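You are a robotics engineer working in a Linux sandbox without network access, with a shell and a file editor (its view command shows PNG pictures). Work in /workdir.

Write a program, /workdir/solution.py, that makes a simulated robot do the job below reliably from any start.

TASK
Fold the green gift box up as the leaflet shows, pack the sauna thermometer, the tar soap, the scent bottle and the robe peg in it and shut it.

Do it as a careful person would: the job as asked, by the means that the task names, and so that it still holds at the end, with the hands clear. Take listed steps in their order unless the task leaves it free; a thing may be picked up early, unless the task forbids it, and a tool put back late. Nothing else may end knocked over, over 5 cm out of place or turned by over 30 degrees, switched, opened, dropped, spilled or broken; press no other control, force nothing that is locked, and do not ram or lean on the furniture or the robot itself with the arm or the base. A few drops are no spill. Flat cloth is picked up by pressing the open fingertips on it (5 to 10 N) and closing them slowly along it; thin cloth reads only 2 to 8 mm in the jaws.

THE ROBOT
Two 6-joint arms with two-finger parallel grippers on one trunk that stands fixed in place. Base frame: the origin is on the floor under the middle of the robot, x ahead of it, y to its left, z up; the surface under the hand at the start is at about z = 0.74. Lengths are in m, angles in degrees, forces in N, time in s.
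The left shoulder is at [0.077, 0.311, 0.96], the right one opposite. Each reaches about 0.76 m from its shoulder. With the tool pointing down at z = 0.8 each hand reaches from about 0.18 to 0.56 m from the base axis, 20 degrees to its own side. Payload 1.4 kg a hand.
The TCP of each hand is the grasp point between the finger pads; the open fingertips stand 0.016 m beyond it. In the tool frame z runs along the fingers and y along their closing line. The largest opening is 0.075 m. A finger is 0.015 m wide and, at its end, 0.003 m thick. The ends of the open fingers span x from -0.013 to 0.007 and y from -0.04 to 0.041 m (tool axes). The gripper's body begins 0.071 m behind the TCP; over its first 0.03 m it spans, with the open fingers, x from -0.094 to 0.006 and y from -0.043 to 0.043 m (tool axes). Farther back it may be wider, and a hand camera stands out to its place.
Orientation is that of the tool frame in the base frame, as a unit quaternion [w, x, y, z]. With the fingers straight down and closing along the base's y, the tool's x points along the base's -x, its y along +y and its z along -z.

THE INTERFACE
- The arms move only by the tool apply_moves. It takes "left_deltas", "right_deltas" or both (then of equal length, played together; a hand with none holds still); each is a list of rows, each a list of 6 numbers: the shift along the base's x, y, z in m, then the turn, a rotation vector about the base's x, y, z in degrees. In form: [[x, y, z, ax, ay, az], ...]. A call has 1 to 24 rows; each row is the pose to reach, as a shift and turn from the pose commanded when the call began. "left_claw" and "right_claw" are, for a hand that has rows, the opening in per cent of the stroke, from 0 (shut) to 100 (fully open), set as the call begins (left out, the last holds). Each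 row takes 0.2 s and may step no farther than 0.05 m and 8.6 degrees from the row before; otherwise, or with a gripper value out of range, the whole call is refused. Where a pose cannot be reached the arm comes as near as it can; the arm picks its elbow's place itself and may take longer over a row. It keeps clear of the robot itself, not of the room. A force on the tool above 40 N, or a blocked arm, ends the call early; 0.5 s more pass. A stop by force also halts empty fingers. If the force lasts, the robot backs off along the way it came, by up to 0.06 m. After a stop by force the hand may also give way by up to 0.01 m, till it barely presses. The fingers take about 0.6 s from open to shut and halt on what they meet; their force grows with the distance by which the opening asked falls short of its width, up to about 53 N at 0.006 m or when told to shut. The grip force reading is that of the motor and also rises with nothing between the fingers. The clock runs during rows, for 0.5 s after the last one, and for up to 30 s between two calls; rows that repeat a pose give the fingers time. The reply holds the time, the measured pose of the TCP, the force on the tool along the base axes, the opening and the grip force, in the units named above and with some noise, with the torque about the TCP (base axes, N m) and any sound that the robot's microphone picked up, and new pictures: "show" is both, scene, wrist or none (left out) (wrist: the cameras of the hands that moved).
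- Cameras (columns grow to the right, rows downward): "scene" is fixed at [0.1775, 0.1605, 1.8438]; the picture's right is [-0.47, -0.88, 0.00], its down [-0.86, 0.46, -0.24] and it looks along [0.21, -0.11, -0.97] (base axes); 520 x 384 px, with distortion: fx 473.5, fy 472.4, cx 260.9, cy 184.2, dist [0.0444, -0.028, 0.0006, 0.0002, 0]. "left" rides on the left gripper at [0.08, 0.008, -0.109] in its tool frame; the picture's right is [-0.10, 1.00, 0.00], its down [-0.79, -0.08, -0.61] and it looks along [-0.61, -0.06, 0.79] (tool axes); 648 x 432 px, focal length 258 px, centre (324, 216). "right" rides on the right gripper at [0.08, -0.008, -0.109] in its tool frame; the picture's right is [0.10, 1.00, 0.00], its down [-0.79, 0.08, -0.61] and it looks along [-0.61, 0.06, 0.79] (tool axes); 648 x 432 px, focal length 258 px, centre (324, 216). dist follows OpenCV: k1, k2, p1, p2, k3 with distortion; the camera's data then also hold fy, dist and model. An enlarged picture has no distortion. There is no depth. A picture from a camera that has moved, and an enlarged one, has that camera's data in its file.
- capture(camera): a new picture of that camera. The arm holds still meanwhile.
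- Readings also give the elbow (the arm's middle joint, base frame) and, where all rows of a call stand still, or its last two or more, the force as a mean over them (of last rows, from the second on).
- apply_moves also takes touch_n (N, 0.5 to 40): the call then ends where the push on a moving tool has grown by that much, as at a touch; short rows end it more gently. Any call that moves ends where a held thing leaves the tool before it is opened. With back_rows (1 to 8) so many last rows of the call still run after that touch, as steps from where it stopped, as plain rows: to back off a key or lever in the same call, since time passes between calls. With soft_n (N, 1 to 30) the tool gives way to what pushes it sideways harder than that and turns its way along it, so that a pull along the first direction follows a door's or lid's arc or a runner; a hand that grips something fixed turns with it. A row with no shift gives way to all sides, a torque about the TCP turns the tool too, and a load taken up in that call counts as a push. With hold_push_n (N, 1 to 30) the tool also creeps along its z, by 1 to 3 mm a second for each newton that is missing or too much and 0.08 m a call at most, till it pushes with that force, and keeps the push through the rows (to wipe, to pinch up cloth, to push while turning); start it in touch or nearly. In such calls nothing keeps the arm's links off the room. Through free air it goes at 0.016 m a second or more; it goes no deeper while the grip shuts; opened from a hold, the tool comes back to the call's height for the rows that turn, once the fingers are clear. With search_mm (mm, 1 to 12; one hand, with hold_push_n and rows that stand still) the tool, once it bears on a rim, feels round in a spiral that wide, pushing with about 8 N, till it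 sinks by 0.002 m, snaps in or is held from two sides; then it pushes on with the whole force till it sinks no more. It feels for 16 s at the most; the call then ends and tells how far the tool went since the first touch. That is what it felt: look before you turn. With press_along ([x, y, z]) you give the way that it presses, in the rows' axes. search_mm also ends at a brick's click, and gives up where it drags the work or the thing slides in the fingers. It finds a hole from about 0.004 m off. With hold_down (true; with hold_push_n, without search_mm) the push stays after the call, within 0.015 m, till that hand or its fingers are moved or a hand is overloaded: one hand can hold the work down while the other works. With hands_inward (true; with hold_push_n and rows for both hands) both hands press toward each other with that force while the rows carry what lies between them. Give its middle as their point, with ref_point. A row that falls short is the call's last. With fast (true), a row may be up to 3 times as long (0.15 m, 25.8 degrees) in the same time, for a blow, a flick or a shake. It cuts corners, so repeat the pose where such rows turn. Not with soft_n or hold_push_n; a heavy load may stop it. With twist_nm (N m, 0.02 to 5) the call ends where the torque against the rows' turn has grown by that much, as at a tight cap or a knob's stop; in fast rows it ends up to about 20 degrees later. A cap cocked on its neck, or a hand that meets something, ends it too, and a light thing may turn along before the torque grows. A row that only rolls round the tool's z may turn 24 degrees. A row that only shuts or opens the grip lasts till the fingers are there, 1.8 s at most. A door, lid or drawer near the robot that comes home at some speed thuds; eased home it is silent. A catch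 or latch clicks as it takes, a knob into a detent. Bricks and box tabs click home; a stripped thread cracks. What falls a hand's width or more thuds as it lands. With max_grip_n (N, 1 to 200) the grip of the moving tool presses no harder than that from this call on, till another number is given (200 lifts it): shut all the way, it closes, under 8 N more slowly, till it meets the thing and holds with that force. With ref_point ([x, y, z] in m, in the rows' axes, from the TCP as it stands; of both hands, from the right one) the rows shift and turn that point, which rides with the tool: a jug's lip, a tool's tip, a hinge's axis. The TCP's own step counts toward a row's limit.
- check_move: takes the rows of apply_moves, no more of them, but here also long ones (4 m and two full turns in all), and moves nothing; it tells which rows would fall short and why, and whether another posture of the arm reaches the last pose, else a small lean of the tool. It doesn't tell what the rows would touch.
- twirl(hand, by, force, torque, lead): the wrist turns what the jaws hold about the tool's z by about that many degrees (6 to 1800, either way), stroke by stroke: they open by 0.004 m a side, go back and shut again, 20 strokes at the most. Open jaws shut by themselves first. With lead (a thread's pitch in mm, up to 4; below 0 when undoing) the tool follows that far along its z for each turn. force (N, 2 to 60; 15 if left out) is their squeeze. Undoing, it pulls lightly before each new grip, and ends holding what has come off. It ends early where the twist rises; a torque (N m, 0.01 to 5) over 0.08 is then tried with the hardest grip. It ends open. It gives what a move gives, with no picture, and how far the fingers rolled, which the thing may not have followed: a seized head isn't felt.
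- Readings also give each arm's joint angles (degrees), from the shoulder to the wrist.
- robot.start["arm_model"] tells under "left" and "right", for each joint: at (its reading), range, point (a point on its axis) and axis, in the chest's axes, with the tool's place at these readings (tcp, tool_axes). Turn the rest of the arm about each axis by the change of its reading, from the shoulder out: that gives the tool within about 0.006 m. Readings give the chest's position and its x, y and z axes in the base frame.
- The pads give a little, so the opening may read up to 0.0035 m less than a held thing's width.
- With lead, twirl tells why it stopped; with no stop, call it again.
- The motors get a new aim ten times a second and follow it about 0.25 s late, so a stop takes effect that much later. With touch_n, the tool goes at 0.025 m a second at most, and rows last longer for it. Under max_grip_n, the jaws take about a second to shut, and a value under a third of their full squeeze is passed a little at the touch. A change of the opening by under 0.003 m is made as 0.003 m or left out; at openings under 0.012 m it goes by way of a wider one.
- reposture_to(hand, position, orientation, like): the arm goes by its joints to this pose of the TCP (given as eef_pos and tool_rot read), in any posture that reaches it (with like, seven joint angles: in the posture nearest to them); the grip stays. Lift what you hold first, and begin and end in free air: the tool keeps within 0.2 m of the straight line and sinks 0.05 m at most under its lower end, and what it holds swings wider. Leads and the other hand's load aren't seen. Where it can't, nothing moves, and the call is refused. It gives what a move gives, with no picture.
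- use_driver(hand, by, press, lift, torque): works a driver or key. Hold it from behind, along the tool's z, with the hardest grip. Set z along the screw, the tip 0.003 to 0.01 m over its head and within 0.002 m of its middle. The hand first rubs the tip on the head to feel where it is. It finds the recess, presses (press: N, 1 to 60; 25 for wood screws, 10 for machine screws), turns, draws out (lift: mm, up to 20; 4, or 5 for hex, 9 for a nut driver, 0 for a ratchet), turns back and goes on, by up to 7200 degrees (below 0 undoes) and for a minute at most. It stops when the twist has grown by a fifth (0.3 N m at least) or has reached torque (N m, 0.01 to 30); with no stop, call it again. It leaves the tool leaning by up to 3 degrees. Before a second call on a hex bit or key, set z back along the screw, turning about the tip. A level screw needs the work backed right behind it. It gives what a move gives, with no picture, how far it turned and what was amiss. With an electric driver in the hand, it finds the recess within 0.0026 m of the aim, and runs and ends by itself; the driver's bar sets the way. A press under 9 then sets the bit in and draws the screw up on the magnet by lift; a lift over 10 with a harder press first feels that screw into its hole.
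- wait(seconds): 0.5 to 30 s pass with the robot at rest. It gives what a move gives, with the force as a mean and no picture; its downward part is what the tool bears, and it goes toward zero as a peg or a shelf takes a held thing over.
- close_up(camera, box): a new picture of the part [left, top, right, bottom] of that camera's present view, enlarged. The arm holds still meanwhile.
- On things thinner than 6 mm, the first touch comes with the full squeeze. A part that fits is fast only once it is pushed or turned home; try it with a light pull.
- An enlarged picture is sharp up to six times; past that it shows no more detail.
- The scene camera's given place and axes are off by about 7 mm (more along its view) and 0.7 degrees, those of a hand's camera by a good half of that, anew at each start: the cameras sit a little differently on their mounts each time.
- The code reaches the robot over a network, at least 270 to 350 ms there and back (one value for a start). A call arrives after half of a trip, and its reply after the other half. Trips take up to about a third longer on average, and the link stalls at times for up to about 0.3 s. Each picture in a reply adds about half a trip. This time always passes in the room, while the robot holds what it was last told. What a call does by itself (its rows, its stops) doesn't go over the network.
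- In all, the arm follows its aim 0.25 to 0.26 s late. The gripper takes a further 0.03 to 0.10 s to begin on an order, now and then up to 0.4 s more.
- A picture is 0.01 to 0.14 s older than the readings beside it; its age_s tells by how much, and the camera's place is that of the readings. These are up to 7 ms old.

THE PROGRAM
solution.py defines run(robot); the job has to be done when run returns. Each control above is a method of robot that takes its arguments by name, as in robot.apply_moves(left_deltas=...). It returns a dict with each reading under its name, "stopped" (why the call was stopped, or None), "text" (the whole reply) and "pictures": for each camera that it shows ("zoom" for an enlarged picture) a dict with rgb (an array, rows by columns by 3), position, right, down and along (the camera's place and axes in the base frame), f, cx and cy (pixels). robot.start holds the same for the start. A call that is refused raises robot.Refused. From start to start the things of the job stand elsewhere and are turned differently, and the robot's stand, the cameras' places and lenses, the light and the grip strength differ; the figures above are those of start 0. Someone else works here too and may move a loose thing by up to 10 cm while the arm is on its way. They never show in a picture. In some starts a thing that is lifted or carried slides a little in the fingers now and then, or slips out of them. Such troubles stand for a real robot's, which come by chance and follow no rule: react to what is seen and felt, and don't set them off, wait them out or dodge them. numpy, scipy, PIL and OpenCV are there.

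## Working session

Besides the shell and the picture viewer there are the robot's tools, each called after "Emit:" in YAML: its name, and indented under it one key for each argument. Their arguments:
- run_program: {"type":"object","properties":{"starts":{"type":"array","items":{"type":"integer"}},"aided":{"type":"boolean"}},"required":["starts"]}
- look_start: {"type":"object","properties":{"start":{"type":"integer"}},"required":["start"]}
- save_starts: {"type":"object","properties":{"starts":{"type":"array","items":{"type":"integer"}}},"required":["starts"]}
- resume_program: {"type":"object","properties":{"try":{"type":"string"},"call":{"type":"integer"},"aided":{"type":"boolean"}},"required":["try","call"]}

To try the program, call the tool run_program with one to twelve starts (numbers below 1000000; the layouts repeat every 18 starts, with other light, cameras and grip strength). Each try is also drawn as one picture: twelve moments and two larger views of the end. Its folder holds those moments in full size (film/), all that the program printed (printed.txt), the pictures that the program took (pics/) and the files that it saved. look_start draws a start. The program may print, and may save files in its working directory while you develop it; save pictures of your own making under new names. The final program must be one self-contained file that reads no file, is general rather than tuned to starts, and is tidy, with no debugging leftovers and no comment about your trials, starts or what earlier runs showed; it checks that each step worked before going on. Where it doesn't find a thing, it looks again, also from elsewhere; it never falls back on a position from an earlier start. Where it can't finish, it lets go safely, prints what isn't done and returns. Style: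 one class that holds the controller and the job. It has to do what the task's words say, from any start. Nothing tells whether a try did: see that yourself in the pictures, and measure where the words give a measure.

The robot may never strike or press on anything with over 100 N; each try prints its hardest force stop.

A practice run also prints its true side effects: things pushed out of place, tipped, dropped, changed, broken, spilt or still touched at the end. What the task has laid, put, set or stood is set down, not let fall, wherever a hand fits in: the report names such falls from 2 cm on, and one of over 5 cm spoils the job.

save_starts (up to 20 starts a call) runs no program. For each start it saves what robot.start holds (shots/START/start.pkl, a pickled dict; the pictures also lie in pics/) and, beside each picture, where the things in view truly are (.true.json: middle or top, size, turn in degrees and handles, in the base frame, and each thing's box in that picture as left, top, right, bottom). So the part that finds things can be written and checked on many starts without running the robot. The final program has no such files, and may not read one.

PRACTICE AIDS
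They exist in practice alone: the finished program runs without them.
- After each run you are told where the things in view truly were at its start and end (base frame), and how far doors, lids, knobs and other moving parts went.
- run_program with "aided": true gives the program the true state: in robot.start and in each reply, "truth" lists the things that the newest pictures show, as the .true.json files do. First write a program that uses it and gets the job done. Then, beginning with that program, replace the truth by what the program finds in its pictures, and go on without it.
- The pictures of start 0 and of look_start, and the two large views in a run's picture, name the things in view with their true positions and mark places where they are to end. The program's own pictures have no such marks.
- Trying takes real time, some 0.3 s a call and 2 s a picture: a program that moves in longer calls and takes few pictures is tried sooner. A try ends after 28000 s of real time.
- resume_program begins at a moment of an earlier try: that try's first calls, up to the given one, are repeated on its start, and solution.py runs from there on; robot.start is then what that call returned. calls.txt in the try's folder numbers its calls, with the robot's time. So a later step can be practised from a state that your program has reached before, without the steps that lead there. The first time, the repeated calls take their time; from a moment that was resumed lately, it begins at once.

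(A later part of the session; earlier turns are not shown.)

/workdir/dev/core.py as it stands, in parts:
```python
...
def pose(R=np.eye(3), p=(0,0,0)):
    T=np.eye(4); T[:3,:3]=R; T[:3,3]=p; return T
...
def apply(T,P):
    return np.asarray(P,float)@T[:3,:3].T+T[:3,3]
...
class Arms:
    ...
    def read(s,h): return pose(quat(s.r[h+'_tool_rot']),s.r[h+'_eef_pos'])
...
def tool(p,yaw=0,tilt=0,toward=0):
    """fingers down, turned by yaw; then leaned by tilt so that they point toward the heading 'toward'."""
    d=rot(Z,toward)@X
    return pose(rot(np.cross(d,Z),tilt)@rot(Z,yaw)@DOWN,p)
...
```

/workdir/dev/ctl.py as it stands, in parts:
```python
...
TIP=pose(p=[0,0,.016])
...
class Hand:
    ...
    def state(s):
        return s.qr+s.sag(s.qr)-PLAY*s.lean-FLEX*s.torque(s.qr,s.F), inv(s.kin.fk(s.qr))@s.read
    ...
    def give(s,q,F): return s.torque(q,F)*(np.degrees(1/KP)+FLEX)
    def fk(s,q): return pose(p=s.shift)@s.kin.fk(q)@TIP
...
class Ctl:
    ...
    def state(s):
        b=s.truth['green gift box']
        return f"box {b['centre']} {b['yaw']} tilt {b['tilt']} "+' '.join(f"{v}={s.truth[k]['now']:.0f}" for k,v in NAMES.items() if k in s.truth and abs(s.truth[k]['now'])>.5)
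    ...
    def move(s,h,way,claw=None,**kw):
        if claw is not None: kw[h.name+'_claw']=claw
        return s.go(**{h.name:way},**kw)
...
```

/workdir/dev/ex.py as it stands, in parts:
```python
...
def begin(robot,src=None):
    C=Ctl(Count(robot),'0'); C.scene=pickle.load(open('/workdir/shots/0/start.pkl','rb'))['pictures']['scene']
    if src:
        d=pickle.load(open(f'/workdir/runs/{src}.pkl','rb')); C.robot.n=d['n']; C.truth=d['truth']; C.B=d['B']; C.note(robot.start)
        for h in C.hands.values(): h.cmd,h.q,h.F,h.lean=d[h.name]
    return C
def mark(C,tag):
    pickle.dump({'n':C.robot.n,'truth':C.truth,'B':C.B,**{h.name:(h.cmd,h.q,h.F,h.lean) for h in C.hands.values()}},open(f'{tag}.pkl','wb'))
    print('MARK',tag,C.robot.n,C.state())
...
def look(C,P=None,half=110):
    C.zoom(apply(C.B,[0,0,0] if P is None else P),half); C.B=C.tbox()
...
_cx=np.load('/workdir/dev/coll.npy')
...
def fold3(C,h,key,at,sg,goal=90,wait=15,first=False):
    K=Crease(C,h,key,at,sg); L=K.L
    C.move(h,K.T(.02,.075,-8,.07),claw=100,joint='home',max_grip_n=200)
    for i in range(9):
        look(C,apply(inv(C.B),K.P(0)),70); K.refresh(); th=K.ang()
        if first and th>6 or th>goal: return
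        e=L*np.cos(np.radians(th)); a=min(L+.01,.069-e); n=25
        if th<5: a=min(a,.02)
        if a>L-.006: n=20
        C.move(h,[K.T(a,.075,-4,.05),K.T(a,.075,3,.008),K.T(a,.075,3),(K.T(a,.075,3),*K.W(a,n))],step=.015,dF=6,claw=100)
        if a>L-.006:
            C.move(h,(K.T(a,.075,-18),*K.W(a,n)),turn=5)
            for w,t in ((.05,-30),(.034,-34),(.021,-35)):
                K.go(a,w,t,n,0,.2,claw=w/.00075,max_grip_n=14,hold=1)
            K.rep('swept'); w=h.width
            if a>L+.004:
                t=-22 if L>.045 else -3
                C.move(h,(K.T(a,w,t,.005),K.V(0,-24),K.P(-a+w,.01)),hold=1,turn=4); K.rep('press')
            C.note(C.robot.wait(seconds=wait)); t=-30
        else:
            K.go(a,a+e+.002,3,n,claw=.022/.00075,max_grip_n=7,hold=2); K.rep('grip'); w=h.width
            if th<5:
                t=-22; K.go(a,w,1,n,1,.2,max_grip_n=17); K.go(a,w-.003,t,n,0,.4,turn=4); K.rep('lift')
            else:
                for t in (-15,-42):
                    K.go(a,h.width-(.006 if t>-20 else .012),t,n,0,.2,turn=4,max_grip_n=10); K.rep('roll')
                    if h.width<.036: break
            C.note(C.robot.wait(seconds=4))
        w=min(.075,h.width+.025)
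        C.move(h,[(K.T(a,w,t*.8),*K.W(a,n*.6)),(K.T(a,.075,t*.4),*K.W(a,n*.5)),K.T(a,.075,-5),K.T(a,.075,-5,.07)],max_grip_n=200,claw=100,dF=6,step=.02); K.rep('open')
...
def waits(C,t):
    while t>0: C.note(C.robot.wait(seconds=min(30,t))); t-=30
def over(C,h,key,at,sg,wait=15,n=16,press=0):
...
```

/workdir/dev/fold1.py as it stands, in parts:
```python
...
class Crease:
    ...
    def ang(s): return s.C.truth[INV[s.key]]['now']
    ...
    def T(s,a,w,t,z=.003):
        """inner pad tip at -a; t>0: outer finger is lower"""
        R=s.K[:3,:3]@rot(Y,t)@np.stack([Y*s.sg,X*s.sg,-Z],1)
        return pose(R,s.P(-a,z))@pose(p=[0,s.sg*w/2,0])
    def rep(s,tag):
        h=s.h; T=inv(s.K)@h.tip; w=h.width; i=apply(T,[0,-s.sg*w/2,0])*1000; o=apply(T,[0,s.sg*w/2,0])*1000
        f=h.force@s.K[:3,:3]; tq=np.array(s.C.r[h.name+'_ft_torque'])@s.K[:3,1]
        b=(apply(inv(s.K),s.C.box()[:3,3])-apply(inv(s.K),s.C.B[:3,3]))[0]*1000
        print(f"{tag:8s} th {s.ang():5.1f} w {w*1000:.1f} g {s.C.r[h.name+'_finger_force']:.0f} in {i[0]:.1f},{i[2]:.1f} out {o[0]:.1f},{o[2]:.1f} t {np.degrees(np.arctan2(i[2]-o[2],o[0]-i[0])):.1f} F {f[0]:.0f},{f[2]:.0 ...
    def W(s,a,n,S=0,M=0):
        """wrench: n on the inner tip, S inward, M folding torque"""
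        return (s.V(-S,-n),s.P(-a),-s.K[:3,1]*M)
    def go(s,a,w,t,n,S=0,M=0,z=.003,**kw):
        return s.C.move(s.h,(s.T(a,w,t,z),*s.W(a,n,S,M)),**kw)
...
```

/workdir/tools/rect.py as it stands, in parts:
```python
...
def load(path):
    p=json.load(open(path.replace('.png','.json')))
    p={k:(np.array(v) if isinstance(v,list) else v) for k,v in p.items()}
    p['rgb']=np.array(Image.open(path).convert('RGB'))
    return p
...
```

Emit:
resume_program:
  try: "030_start0"
  call: 59
  aided: true

```text
start 0: the program crashed; ended at 147 s after 13 calls; force stops 0; side effects: wj box is still touched; wj box right side is still touched; picture: runs/043_start0/film.png
truly, at the start (base frame, m): green gift box middle [0.347, 0.009, 0.741], turned -166.0 degrees; sauna thermometer middle [0.52, 0.206, 0.752], turned 115.0 degrees; green gift box inside top [0.348, 0.008, 0.743], turned -166.0 degrees; tar soap middle [0.466, 0.365, 0.752], turned -55.0 degrees; scent bottle middle [0.255, -0.38, 0.752], turned -120.0 degrees; robe peg middle [0.385, -0.379, 0.755], turned 104.0 degrees; green gift box lid middle [0.396, -0.191, 0.741], turned to 0.0 degrees (shut 90.0, open 0.0); green gift box right lid wing middle [0.285, -0.222, 0.741], turned to 0.0 degrees (shut 90.0, open 0.0); green gift box back wall middle [0.372, -0.094, 0.741], turned to -0.0 degrees (shut 90.0, open 0.0); green gift box right back ear middle [0.25, -0.123, 0.741], turned to 0.0 degrees (shut 90.0, open 0.0); green gift box lid flap middle [0.419, -0.284, 0.741], turned to 0.0 degrees (shut 90.0, open 0.0); green gift box left lid wing middle [0.509, -0.167, 0.741], turned to 0.0 degrees (shut 90.0, open 0.0); green gift box left back ear middle [0.494, -0.063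, 0.741], turned to 0.0 degrees (shut 90.0, open 0.0); green gift box right side middle [0.225, -0.021, 0.741], turned to 0.0 degrees (shut 90.0, open 0.0); green gift box left side middle [0.469, 0.039, 0.741], turned to 0.0 degrees (shut 90.0, open 0.0); green gift box front wall middle [0.322, 0.112, 0.741], turned to -0.0 degrees (shut 90.0, open 0.0)
truly, at the end (base frame, m): green gift box middle [0.385, 0.018, 0.741], turned -177.0 degrees; sauna thermometer middle [0.52, 0.206, 0.752], turned 115.0 degrees; green gift box inside top [0.385, 0.016, 0.743], turned -177.0 degrees; tar soap middle [0.466, 0.365, 0.752], turned -55.0 degrees; scent bottle middle [0.255, -0.38, 0.752], turned -120.0 degrees; robe peg middle [0.385, -0.379, 0.755], turned 104.0 degrees; green gift box right side middle [0.302, 0.013, 0.757], turned to 139.7 degrees (shut 90.0, open 0.0); green gift box right front ear middle [0.293, 0.12, 0.761], turned to -9.4 degrees (shut 90.0, open 0.0); green gift box front wall middle [0.379, 0.123, 0.742], turned to 0.1 degrees (shut 90.0, open 0.0); green gift box wall top middle [0.378, 0.151, 0.742], turned to 0.0 degrees (shut 90.0, open 0.0); green gift box inner wall middle [0.376, 0.177, 0.742], turned to 0.0 degrees (shut 90.0, open 0.0); green gift box right back ear middle [0.304, -0.092, 0.76], turned to -9.4 degrees (shut 90.0, open 0.0); green gift box back wall middle [0.39, -0.088, 0.741], turned to 0.0 degrees (shut 90.0, open 0.0); green gift box left side middle [0.492, 0.023, 0.765], turned to 75.4 degrees (shut 90.0, open 0.0); green gift box left front ear middle [0.486, 0.131, 0.765], turned to 0.4 degrees (shut 90.0, open 0.0); green gift box left back ear middle [0.498, -0.082, 0.765], turned to 0.4 degrees (shut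 90.0, open 0.0)
truly, parts that move: green gift box lid turns from 90 (shut) to 0 (open) degrees: 0 at the start, 0 to 0 on the way, -0 at the end; green gift box right lid wing turns from 90 (shut) to 0 (open) degrees: 0 at the start, 0 to 0.2 on the way, 0.2 at the end; green gift box back wall turns from 90 (shut) to 0 (open) degrees: -0 at the start, -0 to 0.1 on the way, 0 at the end; green gift box right back ear turns from 90 (shut) to 0 (open) degrees: 0 at the start, -9.4 to 0 on the way, -9.4 at the end; green gift box lid flap turns from 90 (shut) to 0 (open) degrees: 0 at the start, 0 to 0.1 on the way, 0.1 at the end; green gift box left lid wing turns from 90 (shut) to 0 (open) degrees: 0 at the start, 0 to 0.2 on the way, 0.2 at the end; green gift box left back ear turns from 90 (shut) to 0 (open) degrees: 0 at the start, 0 to 0.4 on the way, 0.4 at the end; green gift box right side turns from 90 (shut) to 0 (open) degrees: 0 at the start, 0 to 139.7 on the way, 139.7 at the end
box [0.374, 0.02, 0.741] -175.0 tilt 0 sideR=70 sideL=75
w 0.05   th  94.0 w 55.8 g 0 in -47.9,4.0 out -0.2,32.9 t -31.3 F 5,20 M 0.46 box -9
w 0.034  th 118.6 w 37.1 g 0 in -46.4,4.4 out -16.2,25.9 t -35.4 F 6,20 M 0.31 box -9
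w 0.021  th 137.0 w 22.6 g 6 in -42.3,5.0 out -24.3,18.7 t -37.3 F 5,20 M -0.09 box -9
waited   th 138.2 w 22.6 g 6 in -42.3,5.0 out -24.3,18.7 t -37.3 F 5,20 M -0.09 box -9
open     th  80.8 w 74.5 g 0 in -57.8,64.3 out 16.6,68.5 t -3.2 F -0,-1 M -0.03 box -11
5 box [0.385, 0.018, 0.742] -177.0 tilt 0 sideR=81 sideL=75
w 0.05   th 118.9 w 53.4 g 0 in -57.8,4.2 out -11.5,30.7 t -29.8 F -0,18 M 0.31 box -0
w 0.034  th 139.3 w 36.7 g 5 in -53.1,4.8 out -22.9,25.7 t -34.7 F -1,18 M -0.18 box -0
Traceback (most recent call last):
  File "solution.py", line 7, in run
    over(C,L,'sideR',-.04,-1,wait=w); look(C); print(w,C.state())
    ~~~~^^^^^^^^^^^^^^^^^^^^^^^^^^^^
  File "/workdir/dev/ex.py", line 215, in over
    K.go(a,w,t,n,0,.2,claw=w/.00075,max_grip_n=14,hold=1); K.rep(f'w {w}')
    ~~~~^^^^^^^^^^^^^^^^^^^^^^^^^^^^^^^^^^^^^^^^^^^^^^^^^
  File "/workdir/dev/fold1.py", line 28, in go
    return s.C.move(s.h,(s.T(a,w,t,z),*s.W(a,n,S,M)),**kw)
           ~~~~~~~~^^^^^^^^^^^^^^^^^^^^^^^^^^^^^^^^^^^^^^^
  File "/workdir/dev/ctl.py", line 128, in move
    return s.go(**{h.name:way},**kw)
           ~~~~^^^^^^^^^^^^^^^^^^^^^
  File "/workdir/dev/ctl.py", line 121, in go
    if not ok: raise RuntimeError(f'unreachable {h.name} {q[h]} {T[:3,3]}')
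               ^^^^^^^^^^^^^^^^^^^^^^^^^^^^^^^^^^^^^^^^^^^^^^^^^^^^^^^^^^^^
RuntimeError: unreachable left [ 36.428   71.1264  52.4224  84.824   68.5928 -55.9456] [0.3269 0.0546 0.749 ]
```

```bash
cd /workdir; sed -i 's/for w,t in ((.05,-30),(.034,-34),(.021,-35)):\n        K.go(a,w,t,n,0,.2,claw=w\/.00075,max_grip_n=14,hold=1); K.rep/X/' dev/ex.py; python3 - <<'E'
s=open('dev/ex.py').read()
s=s.replace("""    for w,t in ((.05,-30),(.034,-34),(.021,-35)):
        K.go(a,w,t,n,0,.2,claw=w/.00075,max_grip_n=14,hold=1); K.rep(f'w {w}')""","""    for w,t in ((.05,-28),(.034,-30),(.021,-30)):
        K.go(a,w,t,n,0,.2,claw=w/.00075,max_grip_n=14,hold=1)
    K.rep('swept')""")
open('dev/ex.py','w').write(s)
E
cat > solution.py <<'E'
import sys; sys.path.insert(0,'/workdir/dev')
from ex import *
def run(robot):
    C=begin(robot,'030_start0/near'); L,R=C.L,C.R
    look(C); print(C.state())
    for w in (5,5,30,150):
        over(C,L,'sideR',-.04,-1,wait=w); look(C); print(w,C.state())
    waits(C,60); look(C); print(C.state())
    mark(C,'nearover')
E
```

```text
(no output)
```

Emit:
resume_program:
  try: "030_start0"
  call: 59
  aided: true

```text
start 0: the program crashed; ended at 208 s after 28 calls; force stops 1, the hardest at 40 N; side effects: wj box is still touched; picture: runs/044_start0/film.png
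truly, at the start (base frame, m): green gift box middle [0.347, 0.009, 0.741], turned -166.0 degrees; sauna thermometer middle [0.52, 0.206, 0.752], turned 115.0 degrees; green gift box inside top [0.348, 0.008, 0.743], turned -166.0 degrees; tar soap middle [0.466, 0.365, 0.752], turned -55.0 degrees; scent bottle middle [0.255, -0.38, 0.752], turned -120.0 degrees; robe peg middle [0.385, -0.379, 0.755], turned 104.0 degrees; green gift box lid middle [0.396, -0.191, 0.741], turned to 0.0 degrees (shut 90.0, open 0.0); green gift box right lid wing middle [0.285, -0.222, 0.741], turned to 0.0 degrees (shut 90.0, open 0.0); green gift box back wall middle [0.372, -0.094, 0.741], turned to -0.0 degrees (shut 90.0, open 0.0); green gift box right back ear middle [0.25, -0.123, 0.741], turned to 0.0 degrees (shut 90.0, open 0.0); green gift box lid flap middle [0.419, -0.284, 0.741], turned to 0.0 degrees (shut 90.0, open 0.0); green gift box left lid wing middle [0.509, -0.167, 0.741], turned to 0.0 degrees (shut 90.0, open 0.0); green gift box left back ear middle [0.494, -0.063, 0.741], turned to 0.0 degrees (shut 90.0, open 0.0); green gift box right side middle [0.225, -0.021, 0.741], turned to 0.0 degrees (shut 90.0, open 0.0); green gift box left side middle [0.469, 0.039, 0.741], turned to 0.0 degrees (shut 90.0, open 0.0); green gift box front wall middle [0.322, 0.112, 0.741], turned to -0.0 degrees (shut 90.0, open 0.0)
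truly, at the end (base frame, m): green gift box middle [0.446, 0.023, 0.741], turned -178.0 degrees; sauna thermometer middle [0.562, 0.218, 0.752], turned 107.0 degrees; green gift box inside top [0.446, 0.022, 0.743], turned -178.0 degrees; tar soap middle [0.466, 0.365, 0.752], turned -55.0 degrees; scent bottle middle [0.255, -0.38, 0.752], turned -120.0 degrees; robe peg middle [0.385, -0.379, 0.755], turned 104.0 degrees; green gift box right side middle [0.324, 0.02, 0.754], turned to 31.5 degrees (shut 90.0, open 0.0); green gift box right front ear middle [0.321, 0.127, 0.754], turned to -0.2 degrees (shut 90.0, open 0.0); green gift box front wall middle [0.443, 0.129, 0.742], turned to 0.3 degrees (shut 90.0, open 0.0); green gift box wall top middle [0.442, 0.156, 0.742], turned to 0.1 degrees (shut 90.0, open 0.0); green gift box right back ear middle [0.327, -0.085, 0.754], turned to -0.3 degrees (shut 90.0, open 0.0); green gift box inner wall middle [0.441, 0.183, 0.742], turned to 0.0 degrees (shut 90.0, open 0.0); green gift box back wall middle [0.449, -0.082, 0.741], turned to 0.0 degrees (shut 90.0, open 0.0); green gift box left side middle [0.553, 0.026, 0.765], turned to 75.0 degrees (shut 90.0, open 0.0); green gift box left front ear middle [0.55, 0.134, 0.765], turned to 0.3 degrees (shut 90.0, open 0.0); green gift box left back ear middle [0.556, -0.079, 0.765], turned to 0.3 degrees (shut 90.0, open 0.0)
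truly, parts that move: green gift box lid turns from 90 (shut) to 0 (open) degrees: 0 at the start, 0 to 0 on the way, -0 at the end; green gift box right lid wing turns from 90 (shut) to 0 (open) degrees: 0 at the start, 0 to 0.3 on the way, 0.3 at the end; green gift box back wall turns from 90 (shut) to 0 (open) degrees: -0 at the start, -0 to 0.2 on the way, 0 at the end; green gift box right back ear turns from 90 (shut) to 0 (open) degrees: 0 at the start, -0.3 to 0 on the way, -0.3 at the end; green gift box lid flap turns from 90 (shut) to 0 (open) degrees: 0 at the start, 0 to 0.1 on the way, 0.1 at the end; green gift box left lid wing turns from 90 (shut) to 0 (open) degrees: 0 at the start, 0 to 0.2 on the way, 0.2 at the end; green gift box left back ear turns from 90 (shut) to 0 (open) degrees: 0 at the start, 0 to 0.4 on the way, 0.3 at the end; green gift box right side turns from 90 (shut) to 0 (open) degrees: 0 at the start, 0 to 78.9 on the way, 31.5 at the end
.02, 0.741] -175.0 tilt 0 sideR=70 sideL=75
   TEXT ['stopped in row 3 (left hand): the force on the tool passed its limit at 40 N (the readings are from after the stop); the commanded pose is now the measured one']
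   STOPPED stopped in row 3 (left hand): the force on the tool passed its limit at 40 N (the readings are from after the stop); the commanded pose is now the measured one
swept    th  62.6 w 41.3 g 12 in -22.0,6.1 out 10.3,31.8 t -38.5 F 9,20 M 0.04 box -23
waited   th  62.7 w 41.3 g 12 in -22.0,6.1 out 10.3,31.8 t -38.5 F 9,20 M 0.04 box -23
open     th  62.5 w 74.9 g 0 in -56.7,65.3 out 18.0,70.2 t -3.7 F 0,-2 M -0.02 box -30
5 box [0.404, 0.018, 0.741] -178.0 tilt 0 sideR=62 sideL=75
swept    th  33.0 w 20.3 g 0 in -42.0,4.3 out -24.6,14.8 t -31.1 F 5,16 M 0.05 box -16
waited   th  33.0 w 20.3 g 0 in -42.0,4.3 out -24.6,14.8 t -31.1 F 5,16 M 0.05 box -16
open     th  35.1 w 74.9 g 0 in -51.9,66.2 out 22.8,70.8 t -3.5 F 0,-3 M -0.02 box -16
5 box [0.42, 0.022, 0.742] -178.0 tilt 0 sideR=35 sideL=75
swept    th  53.3 w 42.9 g 14 in -11.7,5.0 out 23.1,30.2 t -35.9 F 7,20 M 0.20 box -15
waited   th  53.5 w 42.9 g 14 in -11.7,5.0 out 23.1,30.2 t -35.9 F 7,20 M 0.20 box -16
open     th  44.3 w 74.5 g 0 in -34.3,66.6 out 40.0,71.0 t -3.4 F 1,-2 M -0.02 box -18
30 box [0.438, 0.022, 0.742] -178.0 tilt 0 sideR=44 sideL=75
Traceback (most recent call last):
  File "solution.py", line 7, in run
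    over(C,L,'sideR',-.04,-1,wait=w); look(C); print(w,C.state())
    ~~~~^^^^^^^^^^^^^^^^^^^^^^^^^^^^
  File "/workdir/dev/ex.py", line 215, in over
    K.go(a,w,t,n,0,.2,claw=w/.00075,max_grip_n=14,hold=1)
    ~~~~^^^^^^^^^^^^^^^^^^^^^^^^^^^^^^^^^^^^^^^^^^^^^^^^^
  File "/workdir/dev/fold1.py", line 28, in go
    return s.C.move(s.h,(s.T(a,w,t,z),*s.W(a,n,S,M)),**kw)
           ~~~~~~~~^^^^^^^^^^^^^^^^^^^^^^^^^^^^^^^^^^^^^^^
  File "/workdir/dev/ctl.py", line 128, in move
    return s.go(**{h.name:way},**kw)
           ~~~~^^^^^^^^^^^^^^^^^^^^^
  File "/workdir/dev/ctl.py", line 121, in go
    if not ok: raise RuntimeError(f'unreachable {h.name} {q[h]} {T[:3,3]}')
               ^^^^^^^^^^^^^^^^^^^^^^^^^^^^^^^^^^^^^^^^^^^^^^^^^^^^^^^^^^^^
RuntimeError: unreachable left [ 35.2204  72.0739  47.358   85.2812  72.4263 -56.7255] [0.356  0.0589 0.7515]
```

```bash
cd /workdir; cat > solution.py <<'E'
import sys; sys.path.insert(0,'/workdir/dev')
from ex import *
def run(robot):
    C=begin(robot,'030_start0/near'); L,R=C.L,C.R
    look(C); print(C.state())
    h=L; K=Crease(C,h,'sideR',-.04,-1); th=K.ang(); a=min(K.L+.006,.070-K.L*np.cos(np.radians(th))); n=16
    def rep(t):
        K.rep(t); print('     q',h.qr,'cmd',h.kin.ik(h.cmd,h.qr)[0].round(1),h.force,C.r['left_ft_torque'])
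    C.move(h,K.T(a,.075,-4,.07),claw=100,joint='home',max_grip_n=200); rep('above')
    C.move(h,[K.T(a,.075,-4,.008),K.T(a,.075,-4),(K.T(a,.075,-8),*K.W(a,n)),(K.T(a,.075,-20),*K.W(a,n))],step=.015,dF=6); rep('lean')
    for w,t in ((.05,-28),(.034,-30),(.021,-30)):
        K.go(a,w,t,n,0,.2,claw=w/.00075,max_grip_n=14,hold=1,show='wrist'); rep(w)
    print(C.r['text'])
E
```

```text
(no output)
```

Emit:
resume_program:
  try: "030_start0"
  call: 59
  aided: true

```text
start 0: the program crashed; ended at 129 s after 4 calls; force stops 0; side effects: wj box is still touched; wj box right side is still touched; picture: runs/045_start0/film.png
truly, at the start (base frame, m): green gift box middle [0.347, 0.009, 0.741], turned -166.0 degrees; sauna thermometer middle [0.52, 0.206, 0.752], turned 115.0 degrees; green gift box inside top [0.348, 0.008, 0.743], turned -166.0 degrees; tar soap middle [0.466, 0.365, 0.752], turned -55.0 degrees; scent bottle middle [0.255, -0.38, 0.752], turned -120.0 degrees; robe peg middle [0.385, -0.379, 0.755], turned 104.0 degrees; green gift box lid middle [0.396, -0.191, 0.741], turned to 0.0 degrees (shut 90.0, open 0.0); green gift box right lid wing middle [0.285, -0.222, 0.741], turned to 0.0 degrees (shut 90.0, open 0.0); green gift box back wall middle [0.372, -0.094, 0.741], turned to -0.0 degrees (shut 90.0, open 0.0); green gift box right back ear middle [0.25, -0.123, 0.741], turned to 0.0 degrees (shut 90.0, open 0.0); green gift box lid flap middle [0.419, -0.284, 0.741], turned to 0.0 degrees (shut 90.0, open 0.0); green gift box left lid wing middle [0.509, -0.167, 0.741], turned to 0.0 degrees (shut 90.0, open 0.0); green gift box left back ear middle [0.494, -0.063, 0.741], turned to 0.0 degrees (shut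 90.0, open 0.0); green gift box right side middle [0.225, -0.021, 0.741], turned to 0.0 degrees (shut 90.0, open 0.0); green gift box left side middle [0.469, 0.039, 0.741], turned to 0.0 degrees (shut 90.0, open 0.0); green gift box front wall middle [0.322, 0.112, 0.741], turned to -0.0 degrees (shut 90.0, open 0.0)
truly, at the end (base frame, m): green gift box middle [0.383, 0.018, 0.741], turned -176.0 degrees; sauna thermometer middle [0.52, 0.206, 0.752], turned 115.0 degrees; green gift box inside top [0.383, 0.016, 0.743], turned -176.0 degrees; tar soap middle [0.466, 0.365, 0.752], turned -55.0 degrees; scent bottle middle [0.255, -0.38, 0.752], turned -120.0 degrees; robe peg middle [0.385, -0.379, 0.755], turned 104.0 degrees; green gift box right side middle [0.286, 0.012, 0.765], turned to 98.6 degrees (shut 90.0, open 0.0); green gift box right front ear middle [0.279, 0.119, 0.765], turned to -0.3 degrees (shut 90.0, open 0.0); green gift box front wall middle [0.377, 0.124, 0.742], turned to 0.2 degrees (shut 90.0, open 0.0); green gift box wall top middle [0.375, 0.151, 0.742], turned to 0.0 degrees (shut 90.0, open 0.0); green gift box right back ear middle [0.292, -0.093, 0.765], turned to -0.3 degrees (shut 90.0, open 0.0); green gift box inner wall middle [0.373, 0.178, 0.742], turned to 0.0 degrees (shut 90.0, open 0.0); green gift box back wall middle [0.39, -0.088, 0.741], turned to 0.0 degrees (shut 90.0, open 0.0); green gift box left side middle [0.491, 0.025, 0.765], turned to 75.4 degrees (shut 90.0, open 0.0); green gift box left front ear middle [0.484, 0.132, 0.765], turned to 0.4 degrees (shut 90.0, open 0.0); green gift box left back ear middle [0.497, -0.08, 0.765], turned to 0.4 degrees (shut 90.0, open 0.0)
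truly, parts that move: green gift box lid turns from 90 (shut) to 0 (open) degrees: 0 at the start, 0 to 0 on the way, -0 at the end; green gift box right lid wing turns from 90 (shut) to 0 (open) degrees: 0 at the start, 0 to 0.2 on the way, 0.2 at the end; green gift box back wall turns from 90 (shut) to 0 (open) degrees: -0 at the start, -0 to -0 on the way, 0 at the end; green gift box right back ear turns from 90 (shut) to 0 (open) degrees: 0 at the start, -0.3 to 0 on the way, -0.3 at the end; green gift box lid flap turns from 90 (shut) to 0 (open) degrees: 0 at the start, 0 to 0.1 on the way, 0.1 at the end; green gift box left lid wing turns from 90 (shut) to 0 (open) degrees: 0 at the start, 0 to 0.2 on the way, 0.2 at the end; green gift box left back ear turns from 90 (shut) to 0 (open) degrees: 0 at the start, 0 to 0.4 on the way, 0.4 at the end; green gift box right side turns from 90 (shut) to 0 (open) degrees: 0 at the start, 0 to 98.6 on the way, 98.6 at the end
box [0.374, 0.02, 0.741] -175.0 tilt 0 sideR=70 sideL=75
above    th  69.9 w 74.9 g 0 in -59.6,63.2 out 15.3,66.1 t -2.2 F 0,-1 M 0.03 box -0
     q [ 49.3  32.2 100.8  48.6  85.2 -37. ] cmd [ 49.4  32.4  99.3  51.5  83.7 -36.5] [-0.4 -0.7 -0.7] [0.1, -0.02, 0.02]
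lean     th  63.7 w 74.1 g 0 in -50.3,3.3 out 19.4,28.2 t -19.7 F 3,20 M 0.74 box -9
     q [ 43.6  48.   89.   56.7  72.5 -44.1] cmd [ 42.7  53.1  89.6  51.6  71.2 -45.7] [-3.6  1.1 20.2] [0.08, -0.74, 0.03]
Traceback (most recent call last):
  File "solution.py", line 12, in run
    K.go(a,w,t,n,0,.2,claw=w/.00075,max_grip_n=14,hold=1,show='wrist'); rep(w)
                                                                        ~~~^^^
  File "solution.py", line 8, in rep
    K.rep(t); print('     q',h.qr,'cmd',h.kin.ik(h.cmd,h.qr)[0].round(1),h.force,C.r['left_ft_torque'])
    ~~~~~^^^
  File "/workdir/dev/fold1.py", line 23, in rep
    print(f"{tag:8s} th {s.ang():5.1f} w {w*1000:.1f} g {s.C.r[h.name+'_finger_force']:.0f} in {i[0]:.1f},{i[2]:.1f} out {o[0]:.1f},{o[2]:.1f} t {np.degrees(np.arctan2(i[2]-o[2],o[0]-i[0])):.1f} F {f[0]:.0f},{f[2]:.0f} M {tq:.2f} box {b:.0f}")
            ^^^^^^^^
ValueError: Unknown format code 's' for object of type 'float'
```

```bash
cd /workdir; cut -c1-200 runs/045_start0/printed.txt | head -14
```

```text
box [0.374, 0.02, 0.741] -175.0 tilt 0 sideR=70 sideL=75
above    th  69.9 w 74.9 g 0 in -59.6,63.2 out 15.3,66.1 t -2.2 F 0,-1 M 0.03 box -0
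     q [ 49.3  32.2 100.8  48.6  85.2 -37. ] cmd [ 49.4  32.4  99.3  51.5  83.7 -36.5] [-0.4 -0.7 -0.7] [0.1, -0.02, 0.02]
lean     th  63.7 w 74.1 g 0 in -50.3,3.3 out 19.4,28.2 t -19.7 F 3,20 M 0.74 box -9
     q [ 43.6  48.   89.   56.7  72.5 -44.1] cmd [ 42.7  53.1  89.6  51.6  71.2 -45.7] [-3.6  1.1 20.2] [0.08, -0.74, 0.03]
Traceback (most recent call last):
  File "solution.py", line 12, in run
    K.go(a,w,t,n,0,.2,claw=w/.00075,max_grip_n=14,hold=1,show='wrist'); rep(w)
                                                                        ~~~^^^
  File "solution.py", line 8, in rep
```

```bash
cd /workdir; cat dev/fitcoll.py | head -40; python3 - <<'E'
import sys; sys.path.insert(0,'dev')
from ex import *
print(_cx[:-4].reshape(-1,4).round(3),_cx[-4:].round(3))
st=pickle.load(open('shots/0/start.pkl','rb'))
k=Kin(st['arm_model']['left'],pose(p=[0,0,.96])); T,p,a=k.fk(k.at,True); print(k.at,k.rng.tolist()); print(p,a,T)
E
```

```text
from ctl import *
import re
st=pickle.load(open('/workdir/shots/0/start.pkl','rb'))
K={h:Kin(st['arm_model'][h],pose(p=[0,0,.96])) for h in ('left','right')}
D=pickle.load(open('/workdir/runs/033_start0/coll.pkl','rb'))
data=[]
for a,b,t in D:
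    m=[re.search(h+r' hand would fall short: row 2 \(row 2: the arm would meet the other arm; short by ([\d.]+) m',t) for h in ('left','right')]
    if 'row 1' in t or 'body' in t: continue
    if 'every' in t: sh=[0,0]; hit=0
    elif m[0] or m[1]: sh=[float(x.group(1)) if x else 0 for x in m]; hit=1
    else: continue
    o=[]
    for h,T in (('left',pose(p=[0,sh[0],0])@a[1]),('right',pose(p=[0,-sh[1],0])@b[1])):
        q=K[h].ik(T@inv(TIP))[0]; _,p,ax=K[h].kin.fk(q,True) if 0 else K[h].fk(q,True)
        o.append((T,p))
    data.append((o,hit))
hit=np.array([d[1] for d in data])>0
T=np.array([[d[0][i][0] for i in (0,1)] for d in data]); J=np.array([[d[0][i][1] for i in (0,1)] for d in data])
print(len(data),hit.sum())
def gap(x,soft=0):
    S=x[:-4].reshape(-1,4)
    P=np.einsum('nhij,kj->nhki',T[...,:3,:3],S[:,:3])+T[:,:,None,:3,3]
    E=np.stack([J[:,:,4],J[:,:,3],J[:,:,3]*.75+J[:,:,2]*.25,J[:,:,3]*.5+J[:,:,2]*.5],2)
    P=np.concatenate([P,E],2); r=np.r_[S[:,3],x[-4:]]
    d=(np.linalg.norm(P[:,0,:,None]-P[:,1,None],axis=-1)-r[:,None]-r[None]).reshape(len(T),-1)
    m=d.min(1)
    return m if not soft else m-soft*np.log(np.exp(-(d-m[:,None])/soft).sum(1))
S0=np.array([[0,0,-.01,.02],[-.02,.04,-.05,.03],[-.02,-.04,-.05,.03],[-.07,.04,-.1,.03],[-.07,-.04,-.1,.03],[-.01,.04,-.1,.03],[-.01,-.04,-.1,.03],[.08,0,-.13,.035],[-.044,0,-.15,.05],[.04,0,-.16,.03],[0,.04,-.01,.02],[0,-.04,-.01,.02]])
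x0=np.r_[S0.ravel(),.04,.04,.04,.04]; x=x0
for soft in (.004,.002,0):
    def res(x):
        g=gap(x,soft); return np.r_[np.where(hit,g,np.minimum(g,0))/.003,(x-x0)/.03]
    x=least_squares(res,x,loss='soft_l1',max_nfev=25).x
g=gap(x); print((x[:-4].reshape(-1,4)*1000).round().astype(int).tolist(),(x[-4:]*1000).round()); print(np.percentile(g[hit]*1000,[1,10,50,90,99]),(g[~hit]<-.004).sum())
np.save('/workdir/dev/coll.npy',x)Traceback (most recent call last):
  File "<stdin>", line 3, in <module>
NameError: name '_cx' is not defined
```

```bash
cd /workdir; python3 - <<'E'
import sys; sys.path.insert(0,'dev')
from ex import *
_cx=np.load('dev/coll.npy')
print(_cx[:-4].reshape(-1,4).round(3).tolist(),_cx[-4:].round(3))
st=pickle.load(open('shots/0/start.pkl','rb'))
k=Kin(st['arm_model']['left'],pose(p=[0,0,.96])); T,p,a=k.fk(k.at,True); print(k.at,k.rng.tolist()); 
T,p,a=k.fk(np.zeros(6),True);print(np.c_[p,a].round(3)); print(T)
E
```

```text
[[0.01, 0.016, -0.04, 0.006], [-0.054, 0.053, -0.056, 0.013], [-0.042, -0.067, -0.061, 0.015], [-0.109, 0.04, -0.11, 0.016], [-0.101, -0.049, -0.114, 0.018], [-0.021, 0.059, -0.122, 0.014], [-0.035, -0.066, -0.132, 0.006], [0.107, -0.004, -0.137, 0.012], [-0.079, -0.03, -0.194, 0.016], [0.047, -0.019, -0.173, 0.014], [-0.009, 0.068, -0.014, 0.013], [0.018, -0.059, -0.032, 0.012]] [ 0.02   0.007 -0.     0.035]
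[-32.41  24.53  80.79  74.16  90.39 -32.18] [[-148.0, 173.0], [-88.0, 118.0], [2.0, 175.0], [-88.0, 88.0], [2.0, 178.0], [-118.0, 118.0]]
[[ 0.06   0.3    0.919  0.     0.    -1.   ]
 [ 0.08   0.3    0.96  -0.     1.     0.   ]
 [ 0.08   0.3    1.224 -0.     1.     0.   ]
 [ 0.02   0.3    1.469 -0.     1.     0.   ]
 [-0.02   0.3    1.543 -1.    -0.    -0.   ]
 [ 0.02   0.265  1.543  0.     1.     0.   ]]
[[ 1.     -0.0001  0.      0.064 ]
 [ 0.     -0.     -1.      0.1337]
 [ 0.0001  1.     -0.      1.5431]
 [ 0.      0.      0.      1.    ]]
```

View /workdir/shots/8/pics/000_scene.png

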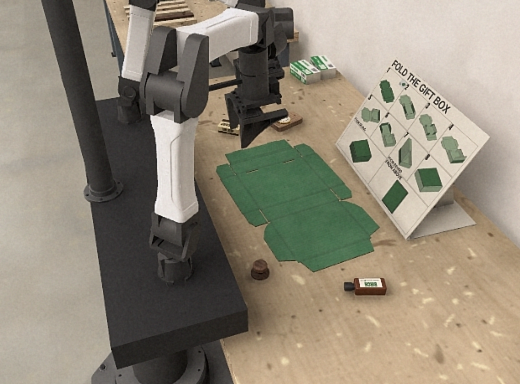

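```bash
cd /workdir; cat > dev/shape.py <<'E'
from ctl import *
def grid(x,y,z,d):
    ax=[np.linspace(a,b,max(1,int(round((b-a)/d))+1)) if b>a else [a] for a,b in (x,y,z)]
    return np.stack(np.meshgrid(*ax),-1).reshape(-1,3)
def spheres(w,p=None):
    """centres and radii in the tip frame"""
    S=[]
    for s in (1,-1):
        for d,o in ((.004,.002),(.02,.004),(.04,.008),(.06,.012)):
            for x in np.linspace(.006-o,-.007-1.2*d+o,2+int(d/.02)): S.append([x,s*(w/2+o),-d,o])
    S+=[[*c,.018] for c in grid((-.085,-.012),(-.042,.042),(-.095,-.095),.028)]
    S+=[[-.044,0,z,.034] for z in (-.13,-.155,-.18)]
    S+=[[.085,y,-.13,.022] for y in (-.012,.012)]+[[x,0,-.15,.012] for x in (0,.025,.05)]
    return np.array(S)
def body(kin,q,w):
    T,J,_=kin.fk(q,True); S=spheres(w)
    A=[[*(J[4]*(1-k)+J[3]*k),.036] for k in (0,.5,1)]+[[*(J[3]*(1-k)+J[2]*k),.036] for k in (.2,.4,.6,.8,1)]
    return np.r_[np.c_[apply(T@TIP,S[:,:3]),S[:,3]],A]
def between(A,B): return (np.linalg.norm(A[:,None,:3]-B[None,:,:3],axis=-1)-A[:,None,3]-B[None,:,3]).min()
def platform(A,top=.86,bot=.80):
    d=np.stack([A[:,0]-.16,np.maximum(A[:,2]-top,bot-A[:,2])],1)
    return (np.linalg.norm(np.maximum(d,0),axis=1)+np.minimum(d.max(1),0)-A[:,3]).min()
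if __name__=='__main__':
    import re
    st=pickle.load(open('/workdir/shots/0/start.pkl','rb'))
    K={h:Kin(st['arm_model'][h],pose(p=[0,0,.96])) for h in ('left','right')}
    G=[]
    for a,b,t in pickle.load(open('/workdir/runs/033_start0/coll.pkl','rb')):
        m=[re.search(h+r' hand would fall short: row 2 \(row 2: the arm would meet the other arm; short by ([\d.]+) m',t) for h in ('left','right')]
        if 'row 1' in t or 'body' in t: continue
        if 'every' in t: sh=[0,0]; hit=0
        elif m[0] or m[1]: sh=[float(x.group(1)) if x else 0 for x in m]; hit=1
        else: continue
        B=[body(K[h],K[h].ik(T@inv(TIP))[0],.075) for h,T in (('left',pose(p=[0,sh[0],0])@a[1]),('right',pose(p=[0,-sh[1],0])@b[1]))]
        G.append((hit,between(*B)*1000))
    G=np.array(G); print(len(G),np.percentile(G[G[:,0]>0,1],[1,5,25,50,75,95,99]),np.sort(G[G[:,0]==0,1])[:10])
    for yaw,x,z in ((0,.17,.74),(0,.265,.72),(0,.265,.70),(45,.211,.74),(45,.235,.72),(90,.226,.74),(135,.273,.74)):
        q=K['left'].ik(tool([x,.05,z],yaw)@inv(TIP))[0]; B=body(K['left'],q,.075)
        print(yaw,x,z,[round(platform(B,t)*1000) for t in (.84,.85,.86,.87,.88)])
E
python3 dev/shape.py
```

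```text
685 [-38.5138 -31.9003 -22.8918 -16.0386  -6.8892   9.8087  19.8201] [-58.3085 -55.5286 -54.7821 -54.2564 -51.3233 -51.2795 -50.7759 -50.5234 -50.2827 -49.5595]
0 0.17 0.74 [4, -2, -12, -22, -32]
0 0.265 0.72 [0, -2, -2, -2, -2]
0 0.265 0.7 [-2, -2, -2, -2, -2]
45 0.211 0.74 [8, -2, -12, -22, -32]
45 0.235 0.72 [-10, -16, -16, -16, -16]
90 0.226 0.74 [-5, -5, -10, -15, -15]
135 0.273 0.74 [10, 10, 8, 7, 7]
```

```bash
cd /workdir; cat runs/033_start0/solution.py | head -30; cat > /tmp/t.py <<'E'
import sys; sys.path.insert(0,'/workdir/dev')
from shape import *
import re,collections
st=pickle.load(open('/workdir/shots/0/start.pkl','rb'))
K={h:Kin(st['arm_model'][h],pose(p=[0,0,.96])) for h in ('left','right')}
n=len(spheres(.075)); lab=['fing']*(n-16-3-5)+['body']*16+['motor']*3+['cam']*2+['brk']*3+['wrist']*3+['fore']*5
print(n,len(lab))
cnt=collections.defaultdict(list)
for a,b,t in pickle.load(open('/workdir/runs/033_start0/coll.pkl','rb')):
    m=[re.search(h+r' hand would fall short: row 2 \(row 2: the arm would meet the other arm; short by ([\d.]+) m',t) for h in ('left','right')]
    if 'row 1' in t or 'body' in t: continue
    if 'every' in t: sh=[0,0]; hit=0
    elif m[0] or m[1]: sh=[float(x.group(1)) if x else 0 for x in m]; hit=1
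    else: continue
    A,B=[body(K[h],K[h].ik(T@inv(TIP))[0],.075) for h,T in (('left',pose(p=[0,sh[0],0])@a[1]),('right',pose(p=[0,-sh[1],0])@b[1]))]
    d=np.linalg.norm(A[:,None,:3]-B[None,:,:3],axis=-1)-A[:,None,3]-B[None,:,3]; i,j=np.unravel_index(d.argmin(),d.shape)
    cnt[(hit,*sorted((lab[i],lab[j])))].append(d.min()*1000)
for k in sorted(cnt): print(k,len(cnt[k]),np.percentile(cnt[k],[0,10,50,90,100]).round())
E
python3 /tmp/t.py
```

```text
import sys; sys.path.insert(0,'/workdir/dev')
from ex import *
import time,re
def run(robot):
    C=Ctl(robot,'0'); L,R=C.L,C.R; rng=np.random.default_rng(0)
    def row(h,T):
        T=T@inv(TIP); return np.r_[T[:3,3]-h.cmd[:3,3],np.degrees(rotvec(T[:3,:3]@h.cmd[:3,:3].T))].tolist()
    out=[]; t0=time.time()
    for i in range(700):
        while True:
            m=np.array([rng.uniform(.3,.45),rng.uniform(-.12,.12),.85])
            A=tool(m,rng.uniform(-90,80),rng.uniform(0,1)**2*40,rng.uniform(-180,0))
            d=np.array([rng.uniform(-.13,.13),0,rng.uniform(-.06,.06)])
            B=tool(m+d,rng.uniform(-80,90),rng.uniform(0,1)**2*40,rng.uniform(0,180))
            a=[pose(p=[0,y,0])@A for y in (.17,0)]; b=[pose(p=[0,-y,0])@B for y in (.17,0)]
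            if all(L.kin.ik(T@inv(TIP))[1]<.001 for T in a) and all(R.kin.ik(T@inv(TIP))[1]<.001 for T in b): break
        r=robot.check_move(left_deltas=[row(L,T) for T in a],right_deltas=[row(R,T) for T in b])
        out.append((a,b,r['text']))
        if i<2: print(r)
        if time.time()-t0>420: break
    pickle.dump(out,open('coll.pkl','wb')); print(len(out),time.time()-t0)
52 60
(0, 'body', 'body') 18 [-30. -30. -26. -16.   2.]
(0, 'body', 'brk') 1 [-22. -22. -22. -22. -22.]
(0, 'body', 'cam') 41 [-38. -33. -16.   9.  31.]
(0, 'body', 'fing') 39 [-28. -24. -19. -11.  29.]
(0, 'body', 'motor') 9 [-50. -49. -32. -26. -24.]
(0, 'body', 'wrist') 1 [-15. -15. -15. -15. -15.]
(0, 'brk', 'brk') 1 [-14. -14. -14. -14. -14.]
(0, 'brk', 'cam') 5 [-25. -24. -22.  -9.  -5.]
(0, 'brk', 'motor') 1 [-40. -40. -40. -40. -40.]
(0, 'brk', 'wrist') 3 [-32. -32. -30. -27. -27.]
(0, 'cam', 'cam') 4 [-38. -37. -26. -13. -11.]
(0, 'cam', 'fing') 10 [-24. -23. -17.  15.  15.]
(0, 'cam', 'motor') 13 [-39. -38. -32. -21. -15.]
(0, 'cam', 'wrist') 5 [-39. -35. -17.  -7.  -5.]
(0, 'fing', 'fing') 9 [-12. -11.  -3.  14.  25.]
(0, 'fing', 'motor') 3 [-35. -34. -28. -25. -25.]
(0, 'fore', 'fore') 1 [-40. -40. -40. -40. -40.]
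(0, 'fore', 'wrist') 7 [-56. -48. -32.   3.  21.]
(0, 'motor', 'wrist') 9 [-55. -54. -45. -30. -27.]
(0, 'wrist', 'wrist') 9 [-58. -53. -50. -44. -42.]
(1, 'body', 'body') 108 [-31. -26. -16.   7.  38.]
(1, 'body', 'brk') 6 [-22. -21.  -5.   5.   6.]
(1, 'body', 'cam') 45 [-37. -31. -24. -10.   3.]
(1, 'body', 'fing') 167 [-27. -22. -14.   6.  31.]
(1, 'body', 'motor') 3 [-35. -27.   2.   8.  10.]
(1, 'body', 'wrist') 18 [-21. -14.   1.  13.  17.]
(1, 'brk', 'cam') 10 [-25. -24. -16.  -7.  -7.]
(1, 'brk', 'fing') 1 [-16. -16. -16. -16. -16.]
(1, 'cam', 'cam') 7 [-40. -32. -24. -18. -14.]
(1, 'cam', 'fing') 10 [-26. -25. -14.  -1.   0.]
(1, 'cam', 'motor') 49 [-42. -37. -29. -17. -10.]
(1, 'cam', 'wrist') 43 [-41. -29. -15.   7.  15.]
(1, 'fing', 'fing') 18 [-19. -17. -10.   6.  19.]
(1, 'fing', 'motor') 8 [-32. -32. -24. -22. -21.]
(1, 'fore', 'wrist') 1 [1. 1. 1. 1. 1.]
(1, 'wrist', 'wrist') 2 [18. 19. 24. 28. 30.]
```

```bash
cd /workdir; cat > dev/search.py <<'E'
from shape import *
from scipy.optimize import differential_evolution
st=pickle.load(open('/workdir/shots/0/start.pkl','rb'))
H={h:Hand(h,st['arm_model'][h],pose(p=[0,0,.96])) for h in ('left','right')}
def ikm(h,T,F=None,P=None,q=None):
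    """true and commanded joints, margin in degrees"""
    q,e,er=h.kin.ik(T@inv(TIP),q,25)
    W=np.zeros(6) if F is None else np.r_[F,np.cross(P-T[:3,3],F)]
    c=q+h.give(q,W); r=h.kin.rng
    m=min((np.minimum(q,c)-r[:,0]).min(),(r[:,1]-np.maximum(q,c)).min(),155-max(q[2],c[2]))
    return q,c,m-e*1000-er*3
def crease(B,key,at):
    par,pv,ax,_=PANELS[key]; u=np.cross(Z,ax)
    return B@pose(np.stack([u,np.cross(Z,u),Z],1),pv*[1,1,0]+np.abs(ax)*at)
def pad(K,sg,u,z,w,t,lean):
    R=K[:3,:3]@rot(X,lean)@rot(Y,t)@np.stack([Y*sg,X*sg,-Z],1)
    return pose(R,apply(K,[u,0,z]))@pose(p=[0,-sg*w/2,0])
def path(K,sg,L,lean,t0=6):
    out=[]
    for th,r,w,t,fu,fz in ((0,L,.075,t0,-10,4),(45,L,.075,t0,-5,1),(90,L-.01,.04,0,-5,0),(140,L-.01,.02,0,-4,-8)):
        u,z=r*np.cos(np.radians(th)),r*np.sin(np.radians(th))
        out.append((pad(K,sg,u,z,w,t,lean),K[:3,:3]@[fu,0,fz],apply(K,[u,0,z]),w))
    return out
def evaluate(B,key,L,hp,sg,at,lean,hold,N=22,t0=6,verbose=False):
    p=H[hp]; o=H['right' if hp=='left' else 'left']
    x,y,yaw,tilt,tw=hold; T=tool(apply(B,[x,y,.003]),yaw,tilt,tw)
    q,c,m=ikm(o,T,np.array([0,0,-N]),T[:3,3]); A,Ac=body(o.kin,q,0),body(o.kin,c,0)
    M=[m]; G=[]; Pf=[min(platform(A,.85),platform(Ac,.85))]; qq=None
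    for T,F,P,w in path(crease(B,key,at),sg,L,lean,t0):
        qq,c,m=ikm(p,T,F,P,qq); b,bc=body(p.kin,qq,w),body(p.kin,c,w)
        M.append(m); G.append(min(between(A,b),between(Ac,bc)+.005)); Pf.append(min(platform(b,.85),platform(bc,.85)))
    if verbose: print('   joint',np.round(M),'gap',np.round(np.array(G)*1000),'plat',np.round(np.array(Pf)*1000))
    return min(min(M)*2.5,min(G)*1000-10,min(Pf)*1000)
if __name__=='__main__':
  for cx,cy in ((.345,0),(.355,.05)):
    B=pose(rot(Z,180),[cx,cy,.74])
    for key,sg in (('sideL',1),('sideR',-1)):
        s=1 if key=='sideL' else -1
        def f(v): return -evaluate(B,key,.0485,'left',sg,v[0],v[1],v[2:])+abs(v[0]-v[3])*80+max(0,v[2]*s)*80+v[5]*.1
        o=differential_evolution(f,[(-.07,.03),(-25,25),(-.06,.06),(-.06,.06),(-90,90),(0,30),(0,180)],maxiter=14,popsize=8,seed=0,polish=False)
        print(cx,cy,key,o.x.round(3),round(o.fun)); evaluate(B,key,.0485,'left',sg,o.x[0],o.x[1],o.x[2:],verbose=True)
E
cd dev; time python3 search.py
```

```text
0.345 0 sideL [ -0.053 -16.845   0.015   0.03  -62.017  27.067  80.273] -18
   joint [22. 24. 28. 41. 47.] gap [58. 55. 49. 38.] plat [ 50. 181. 196. 178. 150.]
0.345 0 sideR [ -0.02   23.928  -0.009  -0.028 -84.626  29.237 144.659] 2
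   joint [ 1. 17. 21. 28. 31.] gap [40. 39. 32. 16.] plat [165.   3.  19.  47.  63.]
0.355 0.05 sideL [-0.029 -6.556  0.05  -0.039 84.772 24.4   12.82 ] -18
   joint [58. 13. 19. 32. 39.] gap [59. 73. 57. 35.] plat [ 26. 192. 207. 190. 164.]
0.355 0.05 sideR [  0.027  21.956  -0.022   0.047  53.608  28.177 142.581] -6
   joint [18. 20. 24. 31. 34.] gap [40. 50. 32. 24.] plat [173.  13.  29.  57.  73.]
real	0m33.527s
user	0m33.361s
sys	0m0.094s
```

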